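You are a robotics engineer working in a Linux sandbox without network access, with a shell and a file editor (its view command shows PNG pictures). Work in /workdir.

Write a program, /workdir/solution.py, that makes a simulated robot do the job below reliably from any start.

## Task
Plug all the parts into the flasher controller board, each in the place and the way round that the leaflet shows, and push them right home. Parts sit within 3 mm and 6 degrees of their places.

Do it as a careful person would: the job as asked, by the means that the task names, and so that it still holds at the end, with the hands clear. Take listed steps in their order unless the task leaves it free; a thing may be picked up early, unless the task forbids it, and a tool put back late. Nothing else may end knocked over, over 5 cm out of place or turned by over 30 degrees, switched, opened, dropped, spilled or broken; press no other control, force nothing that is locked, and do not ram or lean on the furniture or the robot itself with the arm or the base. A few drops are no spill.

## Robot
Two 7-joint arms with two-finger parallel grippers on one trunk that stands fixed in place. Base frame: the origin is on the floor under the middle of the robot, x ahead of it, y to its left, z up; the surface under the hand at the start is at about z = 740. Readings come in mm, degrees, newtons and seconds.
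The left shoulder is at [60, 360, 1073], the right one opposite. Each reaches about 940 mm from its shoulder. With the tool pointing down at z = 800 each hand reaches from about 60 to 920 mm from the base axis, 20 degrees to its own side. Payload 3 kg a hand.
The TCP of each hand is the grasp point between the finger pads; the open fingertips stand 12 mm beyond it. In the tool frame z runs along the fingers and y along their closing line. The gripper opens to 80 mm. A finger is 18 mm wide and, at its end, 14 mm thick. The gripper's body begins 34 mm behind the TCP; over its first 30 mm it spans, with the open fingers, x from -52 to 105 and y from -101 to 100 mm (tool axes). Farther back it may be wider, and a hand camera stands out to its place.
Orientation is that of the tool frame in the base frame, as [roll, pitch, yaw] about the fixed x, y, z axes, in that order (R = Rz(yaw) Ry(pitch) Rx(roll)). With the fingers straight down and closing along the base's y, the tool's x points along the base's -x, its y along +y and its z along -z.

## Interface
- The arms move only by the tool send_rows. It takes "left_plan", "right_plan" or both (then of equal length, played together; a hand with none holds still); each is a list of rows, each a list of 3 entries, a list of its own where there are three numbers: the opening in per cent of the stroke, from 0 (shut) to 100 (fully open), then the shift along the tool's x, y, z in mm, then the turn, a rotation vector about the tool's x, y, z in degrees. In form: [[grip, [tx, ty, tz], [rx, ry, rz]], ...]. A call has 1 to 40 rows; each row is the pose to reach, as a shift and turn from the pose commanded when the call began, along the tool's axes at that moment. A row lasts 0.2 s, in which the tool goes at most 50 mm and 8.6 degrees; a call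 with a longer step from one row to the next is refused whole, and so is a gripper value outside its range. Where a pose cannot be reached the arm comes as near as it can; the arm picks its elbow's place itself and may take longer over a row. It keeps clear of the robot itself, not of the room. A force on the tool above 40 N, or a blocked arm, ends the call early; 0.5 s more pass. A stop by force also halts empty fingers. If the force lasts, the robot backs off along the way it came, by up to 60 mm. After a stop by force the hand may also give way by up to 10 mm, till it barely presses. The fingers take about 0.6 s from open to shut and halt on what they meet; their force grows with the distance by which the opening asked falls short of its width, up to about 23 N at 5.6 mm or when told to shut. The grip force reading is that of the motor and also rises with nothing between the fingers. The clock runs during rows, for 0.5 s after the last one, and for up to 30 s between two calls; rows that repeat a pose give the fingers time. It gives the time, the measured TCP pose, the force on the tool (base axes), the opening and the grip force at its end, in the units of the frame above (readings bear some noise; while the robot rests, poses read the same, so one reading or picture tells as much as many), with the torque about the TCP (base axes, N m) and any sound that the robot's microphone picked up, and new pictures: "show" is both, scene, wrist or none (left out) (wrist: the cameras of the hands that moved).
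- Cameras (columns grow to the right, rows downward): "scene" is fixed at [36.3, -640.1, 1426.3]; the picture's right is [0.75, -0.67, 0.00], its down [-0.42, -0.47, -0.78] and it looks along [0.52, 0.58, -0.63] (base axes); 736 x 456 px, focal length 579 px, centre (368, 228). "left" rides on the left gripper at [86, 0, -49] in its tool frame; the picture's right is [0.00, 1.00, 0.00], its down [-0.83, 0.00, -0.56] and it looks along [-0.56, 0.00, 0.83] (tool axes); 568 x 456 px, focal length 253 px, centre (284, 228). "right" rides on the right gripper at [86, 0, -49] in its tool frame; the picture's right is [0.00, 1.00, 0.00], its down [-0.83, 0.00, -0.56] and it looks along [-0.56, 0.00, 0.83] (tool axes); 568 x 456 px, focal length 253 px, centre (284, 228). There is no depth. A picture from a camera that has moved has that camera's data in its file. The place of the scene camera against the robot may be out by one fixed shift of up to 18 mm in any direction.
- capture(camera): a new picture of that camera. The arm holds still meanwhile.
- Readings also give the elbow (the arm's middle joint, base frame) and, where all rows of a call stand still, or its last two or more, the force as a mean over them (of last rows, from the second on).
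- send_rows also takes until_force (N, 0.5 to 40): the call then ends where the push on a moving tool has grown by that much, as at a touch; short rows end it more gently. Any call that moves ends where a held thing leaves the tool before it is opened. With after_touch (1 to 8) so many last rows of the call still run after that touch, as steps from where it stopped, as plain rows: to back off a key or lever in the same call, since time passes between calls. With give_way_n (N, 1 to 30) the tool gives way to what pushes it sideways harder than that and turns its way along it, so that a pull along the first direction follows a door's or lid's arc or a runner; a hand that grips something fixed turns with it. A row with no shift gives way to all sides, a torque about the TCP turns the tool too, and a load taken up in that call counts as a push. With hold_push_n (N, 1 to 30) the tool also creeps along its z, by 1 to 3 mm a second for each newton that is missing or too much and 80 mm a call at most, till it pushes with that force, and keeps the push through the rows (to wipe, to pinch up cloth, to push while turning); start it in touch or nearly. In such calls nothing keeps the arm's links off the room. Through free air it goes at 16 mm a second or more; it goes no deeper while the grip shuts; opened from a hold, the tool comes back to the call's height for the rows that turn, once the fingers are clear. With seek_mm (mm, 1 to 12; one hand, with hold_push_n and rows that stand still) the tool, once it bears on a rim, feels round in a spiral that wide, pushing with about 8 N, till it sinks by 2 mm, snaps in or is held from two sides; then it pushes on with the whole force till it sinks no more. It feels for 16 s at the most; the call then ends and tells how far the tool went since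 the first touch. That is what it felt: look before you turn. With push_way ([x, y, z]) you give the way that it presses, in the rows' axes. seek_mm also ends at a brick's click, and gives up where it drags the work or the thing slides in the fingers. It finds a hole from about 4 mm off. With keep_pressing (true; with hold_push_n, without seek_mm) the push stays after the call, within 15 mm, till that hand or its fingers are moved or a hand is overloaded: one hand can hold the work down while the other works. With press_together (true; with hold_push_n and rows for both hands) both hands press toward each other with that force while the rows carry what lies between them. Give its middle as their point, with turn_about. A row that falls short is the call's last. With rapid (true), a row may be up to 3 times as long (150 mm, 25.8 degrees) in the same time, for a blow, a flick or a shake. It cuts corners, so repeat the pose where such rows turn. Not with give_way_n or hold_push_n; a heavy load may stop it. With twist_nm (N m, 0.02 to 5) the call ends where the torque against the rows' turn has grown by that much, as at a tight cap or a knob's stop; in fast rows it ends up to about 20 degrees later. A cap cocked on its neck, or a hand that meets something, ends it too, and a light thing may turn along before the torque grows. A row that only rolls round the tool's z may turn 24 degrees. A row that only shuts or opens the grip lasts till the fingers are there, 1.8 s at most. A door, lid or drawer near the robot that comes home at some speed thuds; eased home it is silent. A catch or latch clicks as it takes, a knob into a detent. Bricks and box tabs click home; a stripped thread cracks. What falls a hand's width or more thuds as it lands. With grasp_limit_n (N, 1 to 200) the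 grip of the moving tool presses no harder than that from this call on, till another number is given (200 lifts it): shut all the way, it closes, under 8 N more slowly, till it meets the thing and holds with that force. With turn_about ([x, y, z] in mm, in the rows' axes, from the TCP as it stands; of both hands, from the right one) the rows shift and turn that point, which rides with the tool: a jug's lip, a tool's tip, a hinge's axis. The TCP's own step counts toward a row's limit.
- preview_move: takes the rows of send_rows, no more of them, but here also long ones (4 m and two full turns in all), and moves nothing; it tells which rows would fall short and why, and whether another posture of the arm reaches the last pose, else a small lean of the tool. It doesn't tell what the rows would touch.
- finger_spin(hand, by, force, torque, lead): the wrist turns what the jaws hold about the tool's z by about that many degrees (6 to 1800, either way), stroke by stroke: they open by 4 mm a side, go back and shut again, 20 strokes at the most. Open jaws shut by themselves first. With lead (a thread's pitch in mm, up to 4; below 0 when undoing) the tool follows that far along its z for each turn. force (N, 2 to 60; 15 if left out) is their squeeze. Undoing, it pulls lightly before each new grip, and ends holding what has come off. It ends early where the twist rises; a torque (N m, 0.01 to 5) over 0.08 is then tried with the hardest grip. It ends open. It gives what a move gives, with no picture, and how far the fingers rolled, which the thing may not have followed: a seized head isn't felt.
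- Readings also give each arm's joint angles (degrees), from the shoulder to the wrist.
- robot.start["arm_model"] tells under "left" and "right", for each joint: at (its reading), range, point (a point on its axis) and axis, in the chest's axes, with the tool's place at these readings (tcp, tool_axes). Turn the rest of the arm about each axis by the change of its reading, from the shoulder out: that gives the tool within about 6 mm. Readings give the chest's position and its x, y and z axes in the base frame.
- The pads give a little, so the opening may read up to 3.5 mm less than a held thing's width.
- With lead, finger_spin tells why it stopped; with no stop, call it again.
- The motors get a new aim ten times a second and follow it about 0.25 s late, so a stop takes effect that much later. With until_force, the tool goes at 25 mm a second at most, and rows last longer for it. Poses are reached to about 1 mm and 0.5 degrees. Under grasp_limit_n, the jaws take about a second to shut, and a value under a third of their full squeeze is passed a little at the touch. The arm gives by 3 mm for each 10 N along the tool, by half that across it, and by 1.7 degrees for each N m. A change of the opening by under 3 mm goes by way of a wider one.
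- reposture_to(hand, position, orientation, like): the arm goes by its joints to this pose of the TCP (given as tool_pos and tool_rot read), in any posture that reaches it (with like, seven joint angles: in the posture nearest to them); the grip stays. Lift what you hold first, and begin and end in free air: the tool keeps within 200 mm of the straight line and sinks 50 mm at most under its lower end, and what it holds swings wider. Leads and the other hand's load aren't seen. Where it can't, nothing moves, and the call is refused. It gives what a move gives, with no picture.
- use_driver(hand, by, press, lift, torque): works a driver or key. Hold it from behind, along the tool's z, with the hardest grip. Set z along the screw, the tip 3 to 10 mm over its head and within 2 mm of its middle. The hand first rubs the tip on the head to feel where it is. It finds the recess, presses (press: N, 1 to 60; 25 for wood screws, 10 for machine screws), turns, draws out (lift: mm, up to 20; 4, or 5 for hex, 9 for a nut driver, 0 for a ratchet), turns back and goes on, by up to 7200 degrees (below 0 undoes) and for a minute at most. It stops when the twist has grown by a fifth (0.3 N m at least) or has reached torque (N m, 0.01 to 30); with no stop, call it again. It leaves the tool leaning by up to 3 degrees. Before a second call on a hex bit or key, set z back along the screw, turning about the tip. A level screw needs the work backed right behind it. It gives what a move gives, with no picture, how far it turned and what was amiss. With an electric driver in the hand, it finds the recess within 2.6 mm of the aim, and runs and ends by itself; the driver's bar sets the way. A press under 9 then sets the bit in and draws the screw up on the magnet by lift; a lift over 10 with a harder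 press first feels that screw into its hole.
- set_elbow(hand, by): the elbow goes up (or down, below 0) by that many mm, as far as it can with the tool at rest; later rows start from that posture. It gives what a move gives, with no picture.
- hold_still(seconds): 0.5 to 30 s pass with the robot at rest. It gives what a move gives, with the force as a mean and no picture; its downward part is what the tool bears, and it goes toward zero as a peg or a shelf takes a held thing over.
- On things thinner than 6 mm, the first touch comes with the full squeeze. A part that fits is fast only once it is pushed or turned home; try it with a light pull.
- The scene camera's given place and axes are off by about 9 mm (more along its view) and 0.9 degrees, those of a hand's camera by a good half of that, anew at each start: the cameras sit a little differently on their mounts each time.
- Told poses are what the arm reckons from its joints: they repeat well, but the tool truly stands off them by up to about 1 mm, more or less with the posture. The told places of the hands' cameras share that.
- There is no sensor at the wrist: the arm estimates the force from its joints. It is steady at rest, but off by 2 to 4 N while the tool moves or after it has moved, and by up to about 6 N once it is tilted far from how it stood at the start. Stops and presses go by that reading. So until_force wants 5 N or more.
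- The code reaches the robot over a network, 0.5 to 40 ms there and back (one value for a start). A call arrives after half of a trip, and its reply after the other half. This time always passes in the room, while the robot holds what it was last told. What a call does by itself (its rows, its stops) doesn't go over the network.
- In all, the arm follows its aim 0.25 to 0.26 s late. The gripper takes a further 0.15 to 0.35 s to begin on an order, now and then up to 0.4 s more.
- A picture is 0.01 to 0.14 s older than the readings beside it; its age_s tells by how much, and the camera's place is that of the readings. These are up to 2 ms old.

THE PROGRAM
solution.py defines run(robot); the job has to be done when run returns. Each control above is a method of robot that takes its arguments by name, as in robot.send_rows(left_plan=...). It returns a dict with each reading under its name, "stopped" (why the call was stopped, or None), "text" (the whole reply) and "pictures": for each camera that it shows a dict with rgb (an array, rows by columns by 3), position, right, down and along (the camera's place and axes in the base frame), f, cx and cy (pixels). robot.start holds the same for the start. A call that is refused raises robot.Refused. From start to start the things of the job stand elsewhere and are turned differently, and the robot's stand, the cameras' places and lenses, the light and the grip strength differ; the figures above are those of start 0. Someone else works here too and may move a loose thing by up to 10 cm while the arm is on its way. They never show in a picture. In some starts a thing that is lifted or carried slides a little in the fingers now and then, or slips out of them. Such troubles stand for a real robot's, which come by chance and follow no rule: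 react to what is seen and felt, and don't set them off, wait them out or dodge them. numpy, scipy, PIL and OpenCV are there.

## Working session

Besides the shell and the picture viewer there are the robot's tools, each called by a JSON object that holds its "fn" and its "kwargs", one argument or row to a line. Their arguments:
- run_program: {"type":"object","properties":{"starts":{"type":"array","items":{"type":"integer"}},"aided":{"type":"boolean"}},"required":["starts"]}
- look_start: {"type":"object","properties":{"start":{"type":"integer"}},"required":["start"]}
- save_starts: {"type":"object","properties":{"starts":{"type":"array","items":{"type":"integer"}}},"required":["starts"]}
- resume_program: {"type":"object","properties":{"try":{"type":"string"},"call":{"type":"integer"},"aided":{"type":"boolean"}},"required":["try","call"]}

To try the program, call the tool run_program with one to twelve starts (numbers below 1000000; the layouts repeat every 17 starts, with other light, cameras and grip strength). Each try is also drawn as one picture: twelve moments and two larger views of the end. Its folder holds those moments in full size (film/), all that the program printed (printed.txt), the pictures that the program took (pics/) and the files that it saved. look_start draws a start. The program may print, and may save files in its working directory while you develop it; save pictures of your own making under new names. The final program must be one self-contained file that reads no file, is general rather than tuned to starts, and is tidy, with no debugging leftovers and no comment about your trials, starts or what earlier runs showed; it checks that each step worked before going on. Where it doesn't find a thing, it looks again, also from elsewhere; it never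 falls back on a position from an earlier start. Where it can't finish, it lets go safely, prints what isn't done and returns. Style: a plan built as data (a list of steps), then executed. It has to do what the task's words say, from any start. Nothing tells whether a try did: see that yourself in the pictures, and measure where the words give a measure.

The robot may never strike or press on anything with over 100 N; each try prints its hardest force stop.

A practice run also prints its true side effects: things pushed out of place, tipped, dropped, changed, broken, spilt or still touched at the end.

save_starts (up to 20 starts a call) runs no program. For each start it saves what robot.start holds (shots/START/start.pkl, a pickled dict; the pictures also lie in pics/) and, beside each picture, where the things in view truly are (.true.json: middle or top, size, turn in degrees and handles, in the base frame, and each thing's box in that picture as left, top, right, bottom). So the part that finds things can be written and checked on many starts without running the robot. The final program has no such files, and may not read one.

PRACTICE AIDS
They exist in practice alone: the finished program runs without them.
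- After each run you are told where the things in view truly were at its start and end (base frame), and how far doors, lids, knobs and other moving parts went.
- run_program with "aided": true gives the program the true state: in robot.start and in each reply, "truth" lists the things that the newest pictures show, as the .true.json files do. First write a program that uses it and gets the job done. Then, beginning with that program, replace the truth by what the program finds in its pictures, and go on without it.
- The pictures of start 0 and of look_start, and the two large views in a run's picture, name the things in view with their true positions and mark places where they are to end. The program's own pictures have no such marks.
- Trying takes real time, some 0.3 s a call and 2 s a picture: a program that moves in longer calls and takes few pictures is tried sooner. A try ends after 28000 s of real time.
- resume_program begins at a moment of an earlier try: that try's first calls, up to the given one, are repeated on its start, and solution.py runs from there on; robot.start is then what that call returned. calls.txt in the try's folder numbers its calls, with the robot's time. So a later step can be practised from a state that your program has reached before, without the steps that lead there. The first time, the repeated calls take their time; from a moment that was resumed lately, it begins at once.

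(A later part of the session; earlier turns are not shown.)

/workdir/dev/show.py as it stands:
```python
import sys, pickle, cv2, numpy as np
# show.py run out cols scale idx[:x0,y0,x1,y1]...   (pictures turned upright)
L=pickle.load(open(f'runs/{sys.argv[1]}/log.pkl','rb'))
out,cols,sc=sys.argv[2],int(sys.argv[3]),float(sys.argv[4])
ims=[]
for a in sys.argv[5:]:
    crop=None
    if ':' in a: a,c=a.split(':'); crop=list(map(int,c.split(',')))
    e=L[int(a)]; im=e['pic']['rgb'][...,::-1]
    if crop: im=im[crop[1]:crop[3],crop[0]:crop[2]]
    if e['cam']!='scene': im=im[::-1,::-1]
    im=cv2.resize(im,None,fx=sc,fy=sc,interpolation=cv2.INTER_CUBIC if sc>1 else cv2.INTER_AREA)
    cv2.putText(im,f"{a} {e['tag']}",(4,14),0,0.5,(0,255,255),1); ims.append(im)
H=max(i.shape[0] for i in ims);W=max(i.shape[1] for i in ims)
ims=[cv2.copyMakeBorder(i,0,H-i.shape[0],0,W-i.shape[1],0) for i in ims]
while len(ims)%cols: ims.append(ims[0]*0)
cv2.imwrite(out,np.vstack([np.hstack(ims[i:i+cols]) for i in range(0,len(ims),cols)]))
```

View /workdir/tmp/a.png

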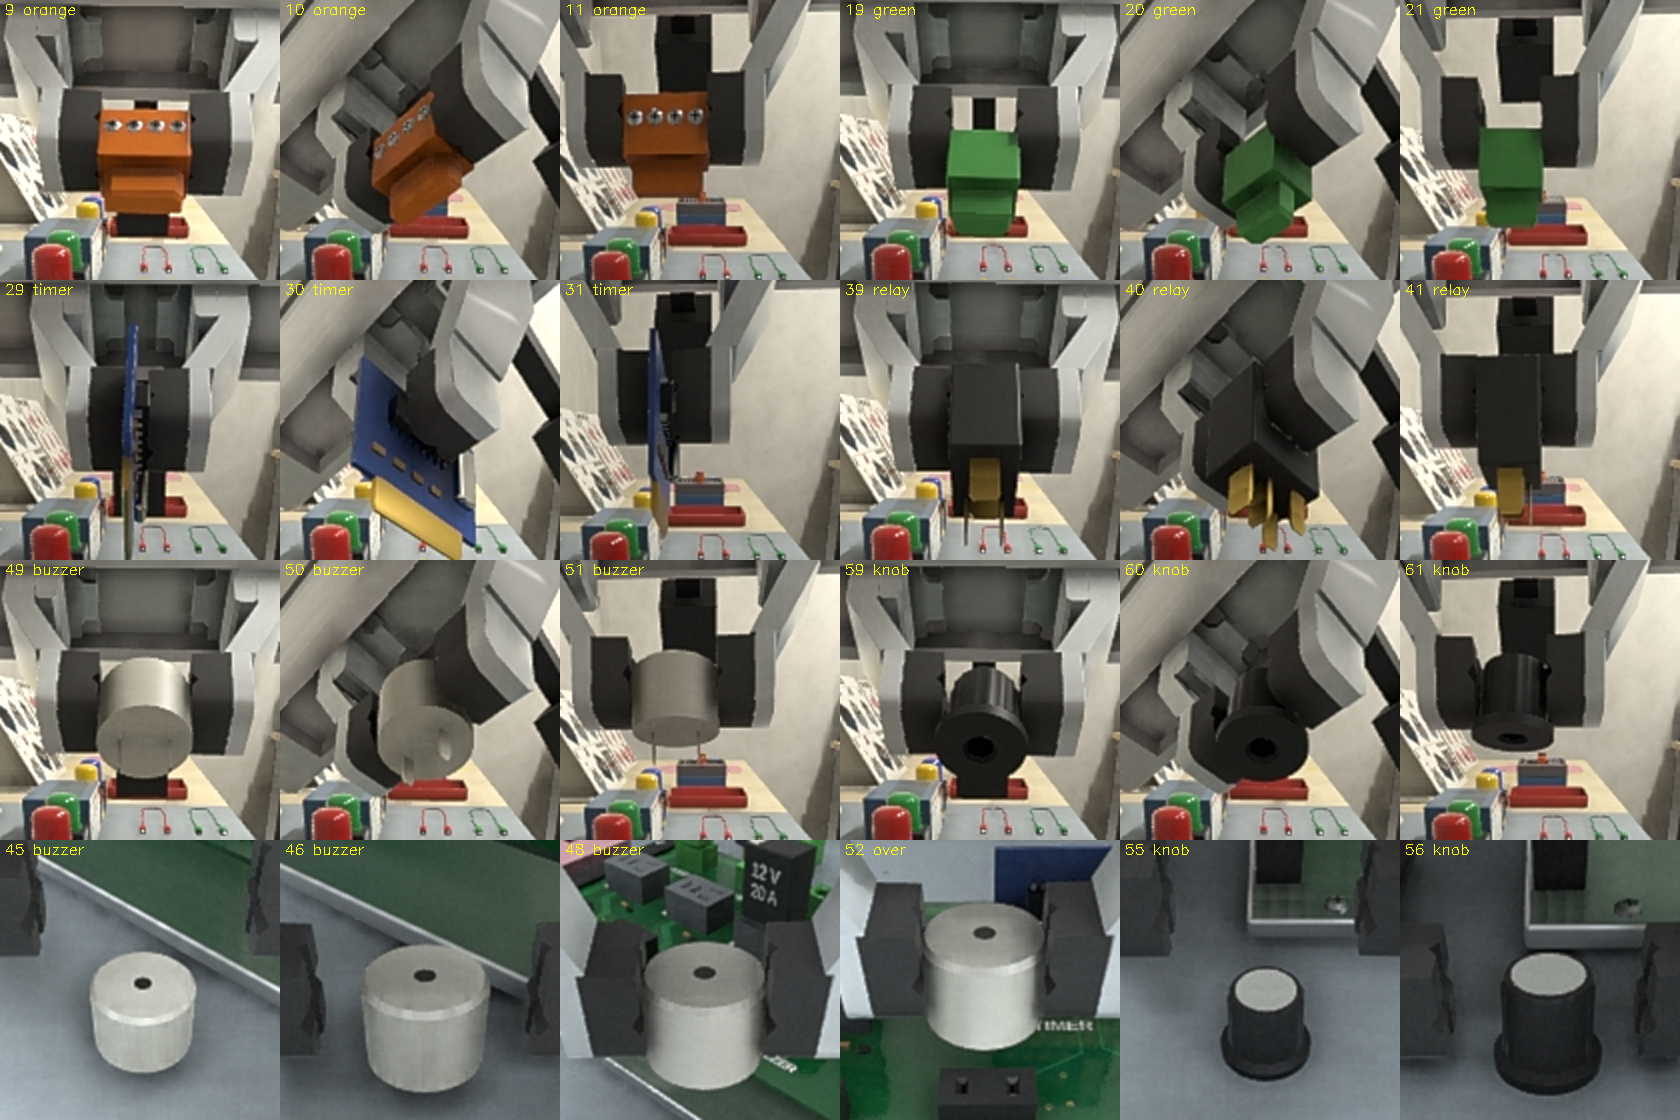

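View /workdir/tmp/b.png

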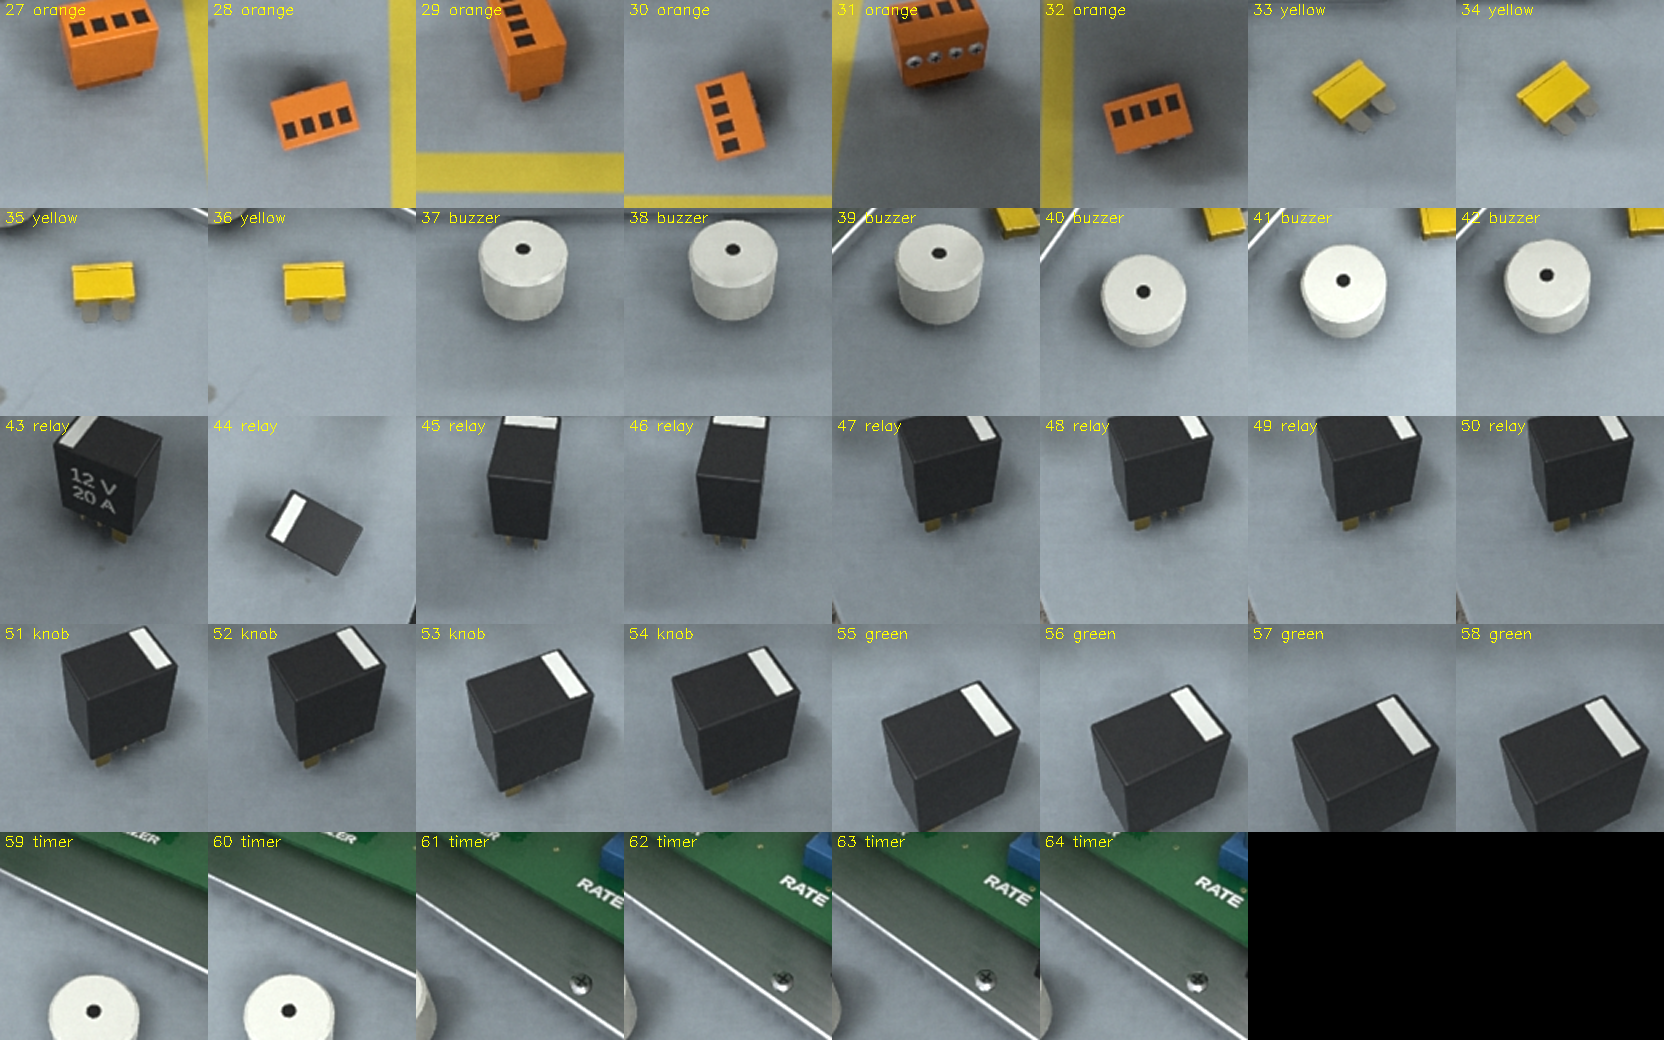

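```bash
cd /workdir && cat > dev/data.py <<'E'
import pickle, glob
def run_of(k): return f'runs/00{6 if k<9 else 7}_start{k}'
def log(k): return pickle.load(open(run_of(k)+'/log.pkl','rb'))
def start(k): return pickle.load(open(f'shots/{k}/start.pkl','rb'))
E
python3 - <<'E'
import sys; sys.path.insert(0,'dev')
from data import *
import numpy as np, cv2
np.set_printoptions(suppress=True,precision=2,linewidth=170)
L=log(1); print(L[3]['truth'][0])
for k in range(17):
    L=log(k); out=[]
    H=[t for e in L[:2] for t in e['truth'] if t['name']=='parts holder']; c=np.mean([h['centre'] for h in H],0)
    for i in (0,2,3,4,5,6,1,8,9,10,11,12):
        p=L[i]['pic']; g=np.array([[c[0]+dx,c[1]+dy,740] for dx in list(range(-180,-100,5))+list(range(100,160,5)) for dy in range(-250,250,5)])-p['position']
        z=g@p['along']; u=(g@p['right']/z*p['f']+284).astype(int); v=(g@p['down']/z*p['f']+228).astype(int); ok=(u>0)&(u<568)&(v>0)&(v<300)
        m=np.median(p['rgb'][v[ok],u[ok]],0) if ok.sum()>30 else np.ones(3)
        out.append('%3d %+.2f %+.2f'%(m[1],np.log(m[0]/m[1]),np.log(m[2]/m[1])))
    print(k,' | '.join(out[i] for i in (0,1,3,5,6,7,9,11)), L[0]['pic']['f'],L[1]['pic']['f'])
E
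python3 - <<'E'
import sys; sys.path.insert(0,'/workdir/dev')
import os; os.chdir('/workdir')
from data import *
import numpy as np, cv2
ims=[]
for k in range(17):
    im=log(k)[10]['pic']['rgb'][::-1,::-1,::-1]; im=cv2.resize(im,None,fx=.6,fy=.6,interpolation=cv2.INTER_AREA); cv2.putText(im,str(k),(4,14),0,.5,(0,255,255)); ims.append(im)
ims+= [ims[0]*0]*3
cv2.imwrite('tmp/a.png',np.vstack([np.hstack(ims[i:i+5]) for i in range(0,20,5)]))
E
```

```text
{'name': 'relay', 'centre': [536.0, 144.0, 758.0], 'size': [23.0, 16.0, 37.0], 'yaw': 13.0, 'tilt': 0, 'foot_top_z': [740.0, 777.0]}
0 177 -0.03 -0.02 | 171 -0.03 -0.02 | 166 -0.03 -0.02 | 187 -0.03 -0.02 | 166 -0.08 +0.04 | 179 -0.07 +0.04 | 176 -0.08 +0.04 | 177 -0.08 +0.04 252.8 252.8
1 149 -0.03 +0.05 | 156 -0.02 +0.06 | 125 -0.02 +0.05 | 140 -0.02 +0.06 | 118 +0.01 +0.07 | 135 +0.01 +0.06 | 120 +0.00 +0.07 | 131 +0.01 +0.07 252.8 252.8
2 136 +0.00 +0.01 | 136 -0.01 +0.01 | 110 -0.01 +0.01 | 125 +0.00 +0.02 | 118 +0.00 +0.00 | 119 +0.00 +0.01 |  95 -0.01 +0.00 | 112 +0.00 +0.01 252.8 252.8
3 166 -0.03 +0.03 | 159 -0.03 +0.03 | 153 -0.03 +0.03 | 150 -0.03 +0.03 | 148 -0.03 +0.03 | 139 -0.03 +0.03 | 139 -0.04 +0.03 | 134 -0.03 +0.03 252.8 252.8
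4 145 -0.04 +0.07 | 157 -0.04 +0.07 | 130 -0.06 +0.06 | 144 -0.04 +0.07 | 149 +0.01 +0.03 | 152 +0.01 +0.03 | 122 +0.00 +0.03 | 150 +0.01 +0.03 252.8 252.8
5 146 -0.06 +0.06 | 148 -0.05 +0.06 | 133 -0.06 +0.04 | 158 -0.05 +0.06 | 128 -0.03 +0.05 | 144 -0.03 +0.04 | 114 -0.04 +0.04 | 135 -0.04 +0.04 252.8 252.8
6 115 -0.03 +0.01 | 121 -0.03 +0.00 |  98 -0.02 +0.00 | 119 -0.03 +0.01 | 104 +0.01 -0.02 | 125 +0.01 -0.01 | 100 +0.02 -0.01 | 121 +0.01 -0.02 252.8 252.8
7 143 -0.05 +0.05 | 136 -0.06 +0.05 | 139 -0.06 +0.05 | 129 -0.06 +0.05 | 148 -0.05 +0.05 | 124 -0.05 +0.06 | 123 -0.05 +0.06 | 135 -0.05 +0.05 252.8 252.8
8 181 -0.02 +0.01 | 177 -0.02 +0.01 | 162 -0.03 +0.01 | 186 -0.02 +0.01 | 135 +0.01 -0.02 | 133 +0.01 -0.02 | 105 +0.01 -0.02 | 127 +0.01 -0.02 252.8 252.8
9 139 +0.10 -0.01 | 129 +0.10 +0.00 | 124 +0.09 +0.00 | 129 +0.10 +0.00 | 157 -0.03 +0.05 | 164 -0.02 +0.05 | 147 -0.03 +0.05 | 148 -0.02 +0.06 252.8 252.8
10 159 +0.00 +0.00 | 150 +0.00 +0.00 | 129 -0.01 +0.00 | 139 +0.00 +0.01 | 136 -0.01 +0.03 | 135 -0.01 +0.02 | 122 -0.01 +0.03 | 145 -0.01 +0.03 252.8 252.8
11 129 -0.06 +0.04 | 159 -0.06 +0.04 | 130 -0.07 +0.03 | 140 -0.06 +0.04 | 139 -0.05 +0.05 | 131 -0.05 +0.05 | 124 -0.05 +0.05 | 136 -0.05 +0.06 252.8 252.8
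12 154 -0.02 +0.03 | 146 -0.02 +0.03 | 139 -0.04 +0.02 | 154 -0.03 +0.02 | 163 -0.06 +0.06 | 157 -0.06 +0.06 | 124 -0.07 +0.07 | 150 -0.05 +0.06 252.8 252.8
13 135 -0.01 +0.05 | 129 -0.02 +0.05 | 119 -0.03 +0.04 | 132 -0.02 +0.05 | 118 +0.01 +0.03 | 122 +0.01 +0.02 | 111 +0.00 +0.04 | 130 +0.01 +0.03 252.8 252.8
14 151 -0.04 +0.05 | 147 -0.05 +0.04 | 128 -0.06 +0.04 | 154 -0.05 +0.04 | 138 -0.01 +0.02 | 137 -0.01 +0.03 | 120 -0.02 +0.02 | 139 -0.01 +0.03 252.8 252.8
15 155 -0.05 +0.04 | 153 -0.04 +0.05 | 114 -0.05 +0.04 | 141 -0.04 +0.05 | 139 -0.01 +0.04 | 149 +0.00 +0.05 | 123 -0.01 +0.04 | 131 -0.01 +0.05 252.8 252.8
16 172 -0.03 +0.06 | 175 -0.03 +0.06 | 156 -0.03 +0.06 | 176 -0.03 +0.06 | 153 -0.05 +0.07 | 143 -0.05 +0.07 | 120 -0.04 +0.07 | 136 -0.05 +0.07 252.8 252.8
```

View /workdir/tmp/a.png

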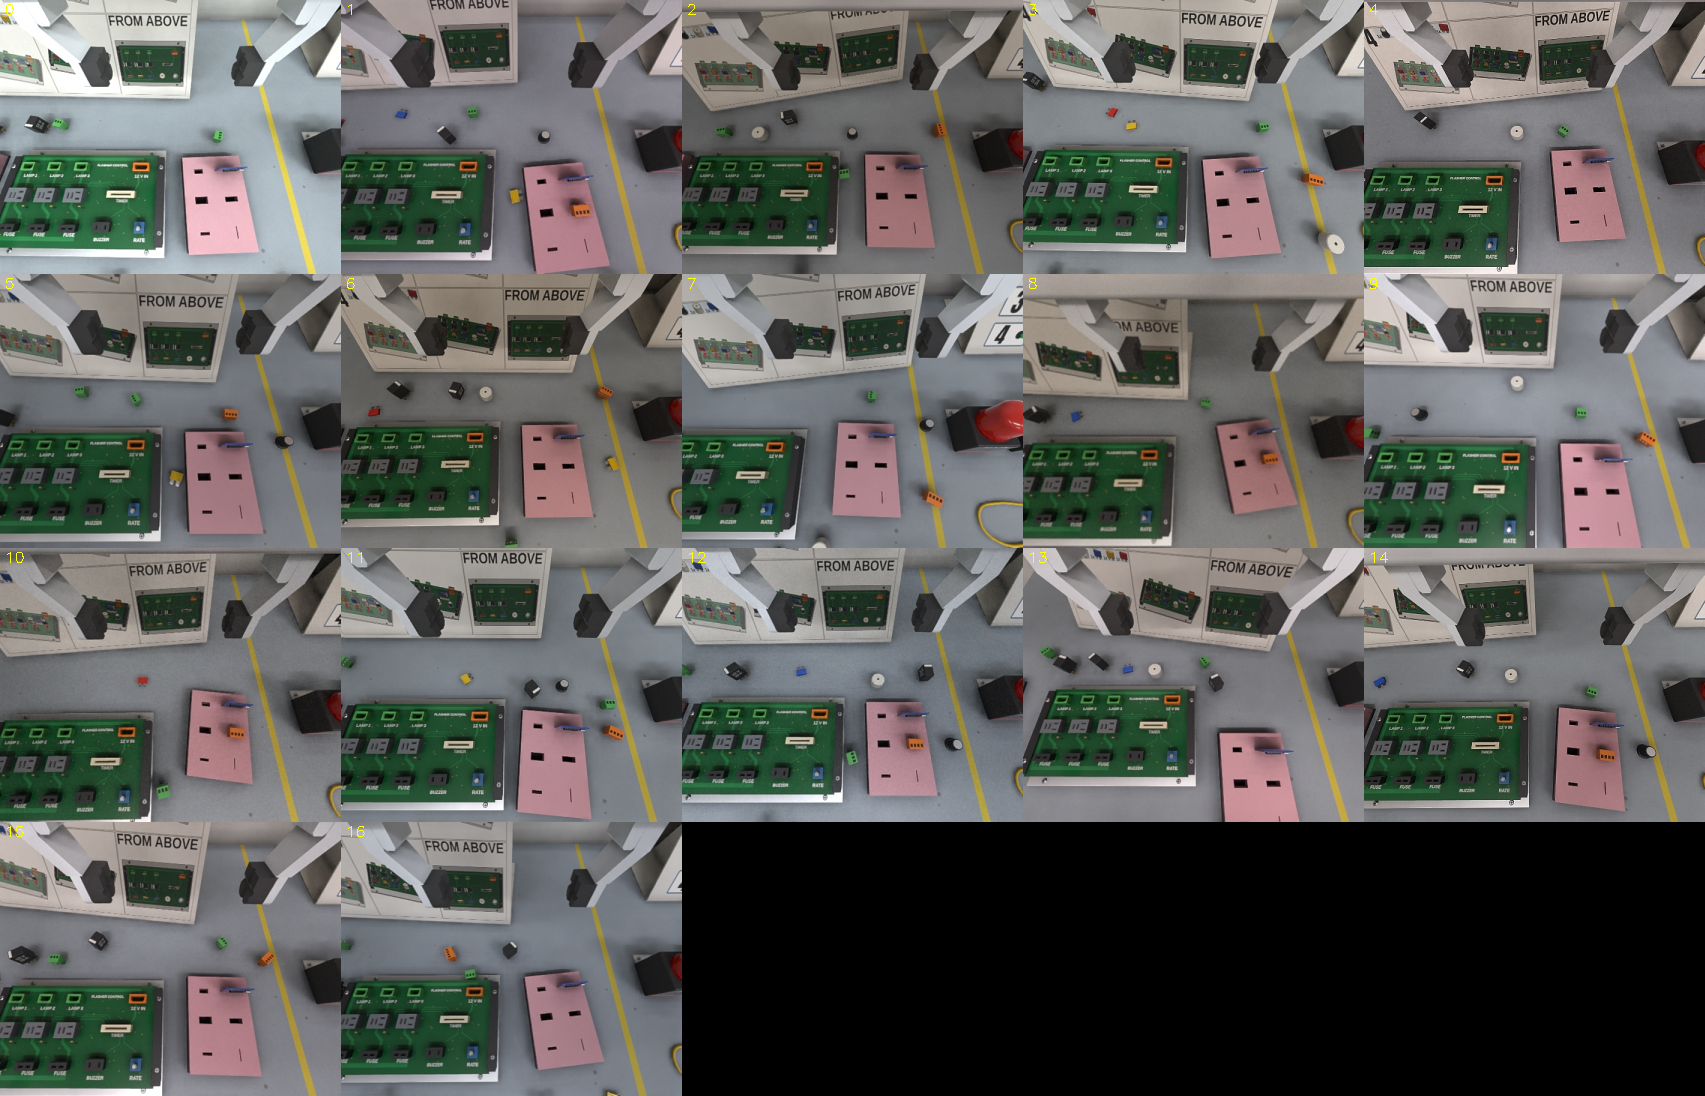

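```bash
cd /workdir && python3 - <<'E'
import sys; sys.path.insert(0,'dev')
from data import *
import numpy as np, cv2
from scipy.spatial.transform import Rotation as Rot
np.set_printoptions(suppress=True,precision=1,linewidth=170)
for k in range(17):
    s=start(k); out=[]
    for h in('left','right'):
        p=s['pictures'][h]; R=Rot.from_euler('xyz',s[h+'_tool_rot'],degrees=True).as_matrix()
        t=R.T@(p['position']-s[h+'_tool_pos']); C=R.T@np.array([p['right'],p['down'],p['along']]).T
        out.append(f"{t} ang {np.degrees(np.arctan2(-C[0,2],C[2,2])):.1f} {np.degrees(np.arcsin(C[1,2])):.1f} {np.degrees(np.arcsin(C[0,0])):.1f} f{p['f']} {p['rgb'].shape[:2]}")
    print(k,out[0],'|',out[1],s['chest position'])
E
python3 dev/show.py 006_start8 tmp/a.png 3 1 2 4 6 8 10 13
```

```text
0 [ 85.9   0.2 -48.7] ang 34.3 -0.0 -0.0 f252.8 (456, 568) | [ 86.4   0.5 -49.2] ang 34.2 -0.1 -0.0 f252.8 (456, 568) [-0.0, 0.1, 1072.9]
1 [ 86.2   0.  -48.8] ang 34.2 -0.1 0.0 f252.8 (456, 568) | [ 85.3  -0.6 -49.3] ang 34.2 -0.0 0.0 f252.8 (456, 568) [-0.0, -0.0, 1073.0]
2 [ 86.    0.1 -49. ] ang 34.3 0.0 -0.0 f252.8 (456, 568) | [ 86.5   0.4 -49.3] ang 34.3 0.0 -0.0 f252.8 (456, 568) [0.1, 0.1, 1073.2]
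3 [ 85.9  -0.1 -48.8] ang 34.2 0.0 -0.0 f252.8 (456, 568) | [ 85.   -0.8 -49.6] ang 34.2 0.0 -0.0 f252.8 (456, 568) [0.2, 0.1, 1073.2]
4 [ 86.1   0.1 -48.8] ang 34.2 -0.1 0.1 f252.8 (456, 568) | [ 85.7  -0.8 -49.4] ang 34.2 -0.1 0.0 f252.8 (456, 568) [0.1, 0.1, 1073.0]
5 [ 86.2  -0.2 -49. ] ang 34.2 0.0 0.0 f252.8 (456, 568) | [ 84.9  -0.2 -49.4] ang 34.2 0.1 0.1 f252.8 (456, 568) [0.0, 0.1, 1073.1]
6 [ 85.8   0.  -48.8] ang 34.3 -0.0 -0.0 f252.8 (456, 568) | [ 85.9  -1.1 -49.4] ang 34.2 0.0 0.0 f252.8 (456, 568) [-0.0, -0.0, 1073.2]
7 [ 86.3   0.2 -48.9] ang 34.2 -0.0 -0.0 f252.8 (456, 568) | [ 85.2  -0.5 -49.5] ang 34.2 -0.0 -0.0 f252.8 (456, 568) [-0.1, -0.0, 1073.0]
8 [ 86.   -0.2 -48.8] ang 34.2 0.0 -0.0 f252.8 (456, 568) | [ 86.5   0.7 -49.1] ang 34.2 0.0 -0.1 f252.8 (456, 568) [-0.1, -0.0, 1073.0]
9 [ 86.    0.  -48.7] ang 34.3 0.1 0.1 f252.8 (456, 568) | [ 86.3   0.8 -49.3] ang 34.3 0.1 0.1 f252.8 (456, 568) [-0.1, -0.1, 1073.1]
10 [ 85.9   0.  -48.8] ang 34.3 -0.1 0.0 f252.8 (456, 568) | [ 85.5  -0.9 -49.1] ang 34.2 -0.1 -0.0 f252.8 (456, 568) [-0.2, 0.1, 1072.9]
11 [ 86.1  -0.1 -48.8] ang 34.3 -0.0 -0.0 f252.8 (456, 568) | [ 86.6  -0.7 -49.3] ang 34.3 0.0 0.0 f252.8 (456, 568) [-0.1, -0.1, 1073.0]
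12 [ 85.9   0.3 -48.9] ang 34.2 0.0 -0.1 f252.8 (456, 568) | [ 86.    0.5 -49. ] ang 34.1 0.1 0.0 f252.8 (456, 568) [0.0, 0.2, 1073.0]
13 [ 85.7  -0.1 -48.9] ang 34.1 0.1 0.0 f252.8 (456, 568) | [ 86.4  -0.5 -49.2] ang 34.2 0.0 -0.0 f252.8 (456, 568) [-0.1, 0.1, 1072.9]
14 [ 86.2  -0.2 -48.9] ang 34.2 0.1 0.0 f252.8 (456, 568) | [ 85.3  -0.8 -49.1] ang 34.2 -0.0 -0.0 f252.8 (456, 568) [-0.3, -0.1, 1073.1]
15 [ 85.9   0.  -49. ] ang 34.2 0.0 0.0 f252.8 (456, 568) | [ 85.9   1.  -49. ] ang 34.2 -0.0 0.0 f252.8 (456, 568) [-0.1, 0.0, 1072.9]
16 [ 85.9   0.1 -49. ] ang 34.1 0.1 0.0 f252.8 (456, 568) | [ 85.5  -0.4 -49.2] ang 34.1 0.0 -0.0 f252.8 (456, 568) [0.1, 0.1, 1072.9]
```

View /workdir/tmp/a.png

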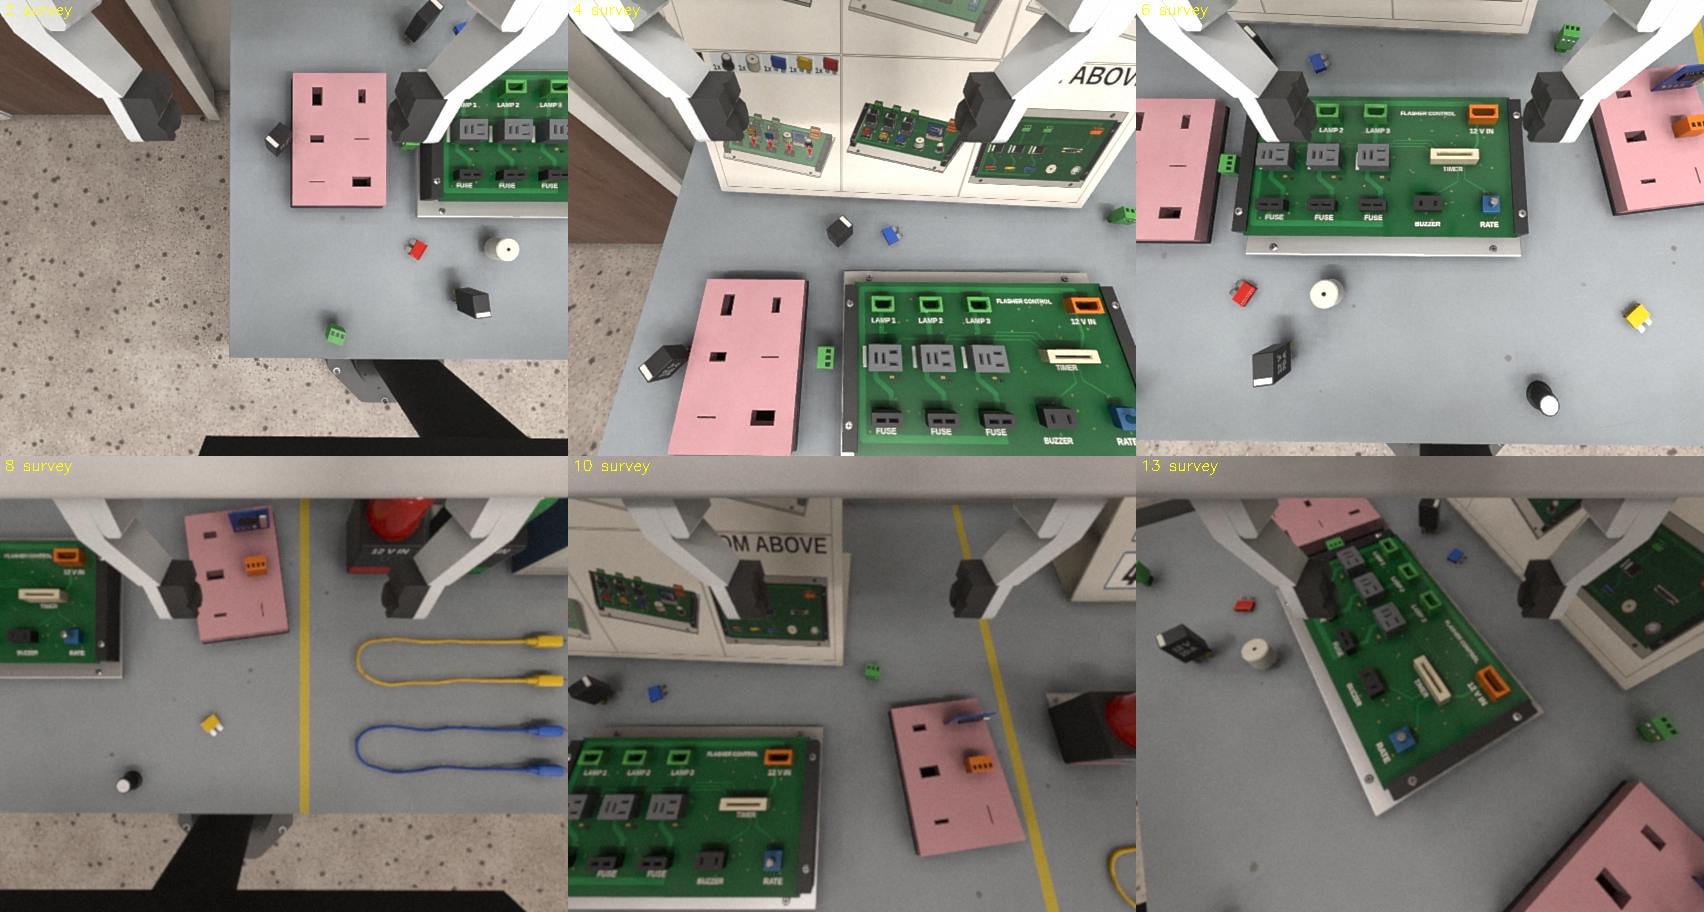

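```bash
cd /workdir
python3 dev/show.py 004_start0 tmp/a.png 2 1.5 7 10 14 20
```

```text
(no output)
```

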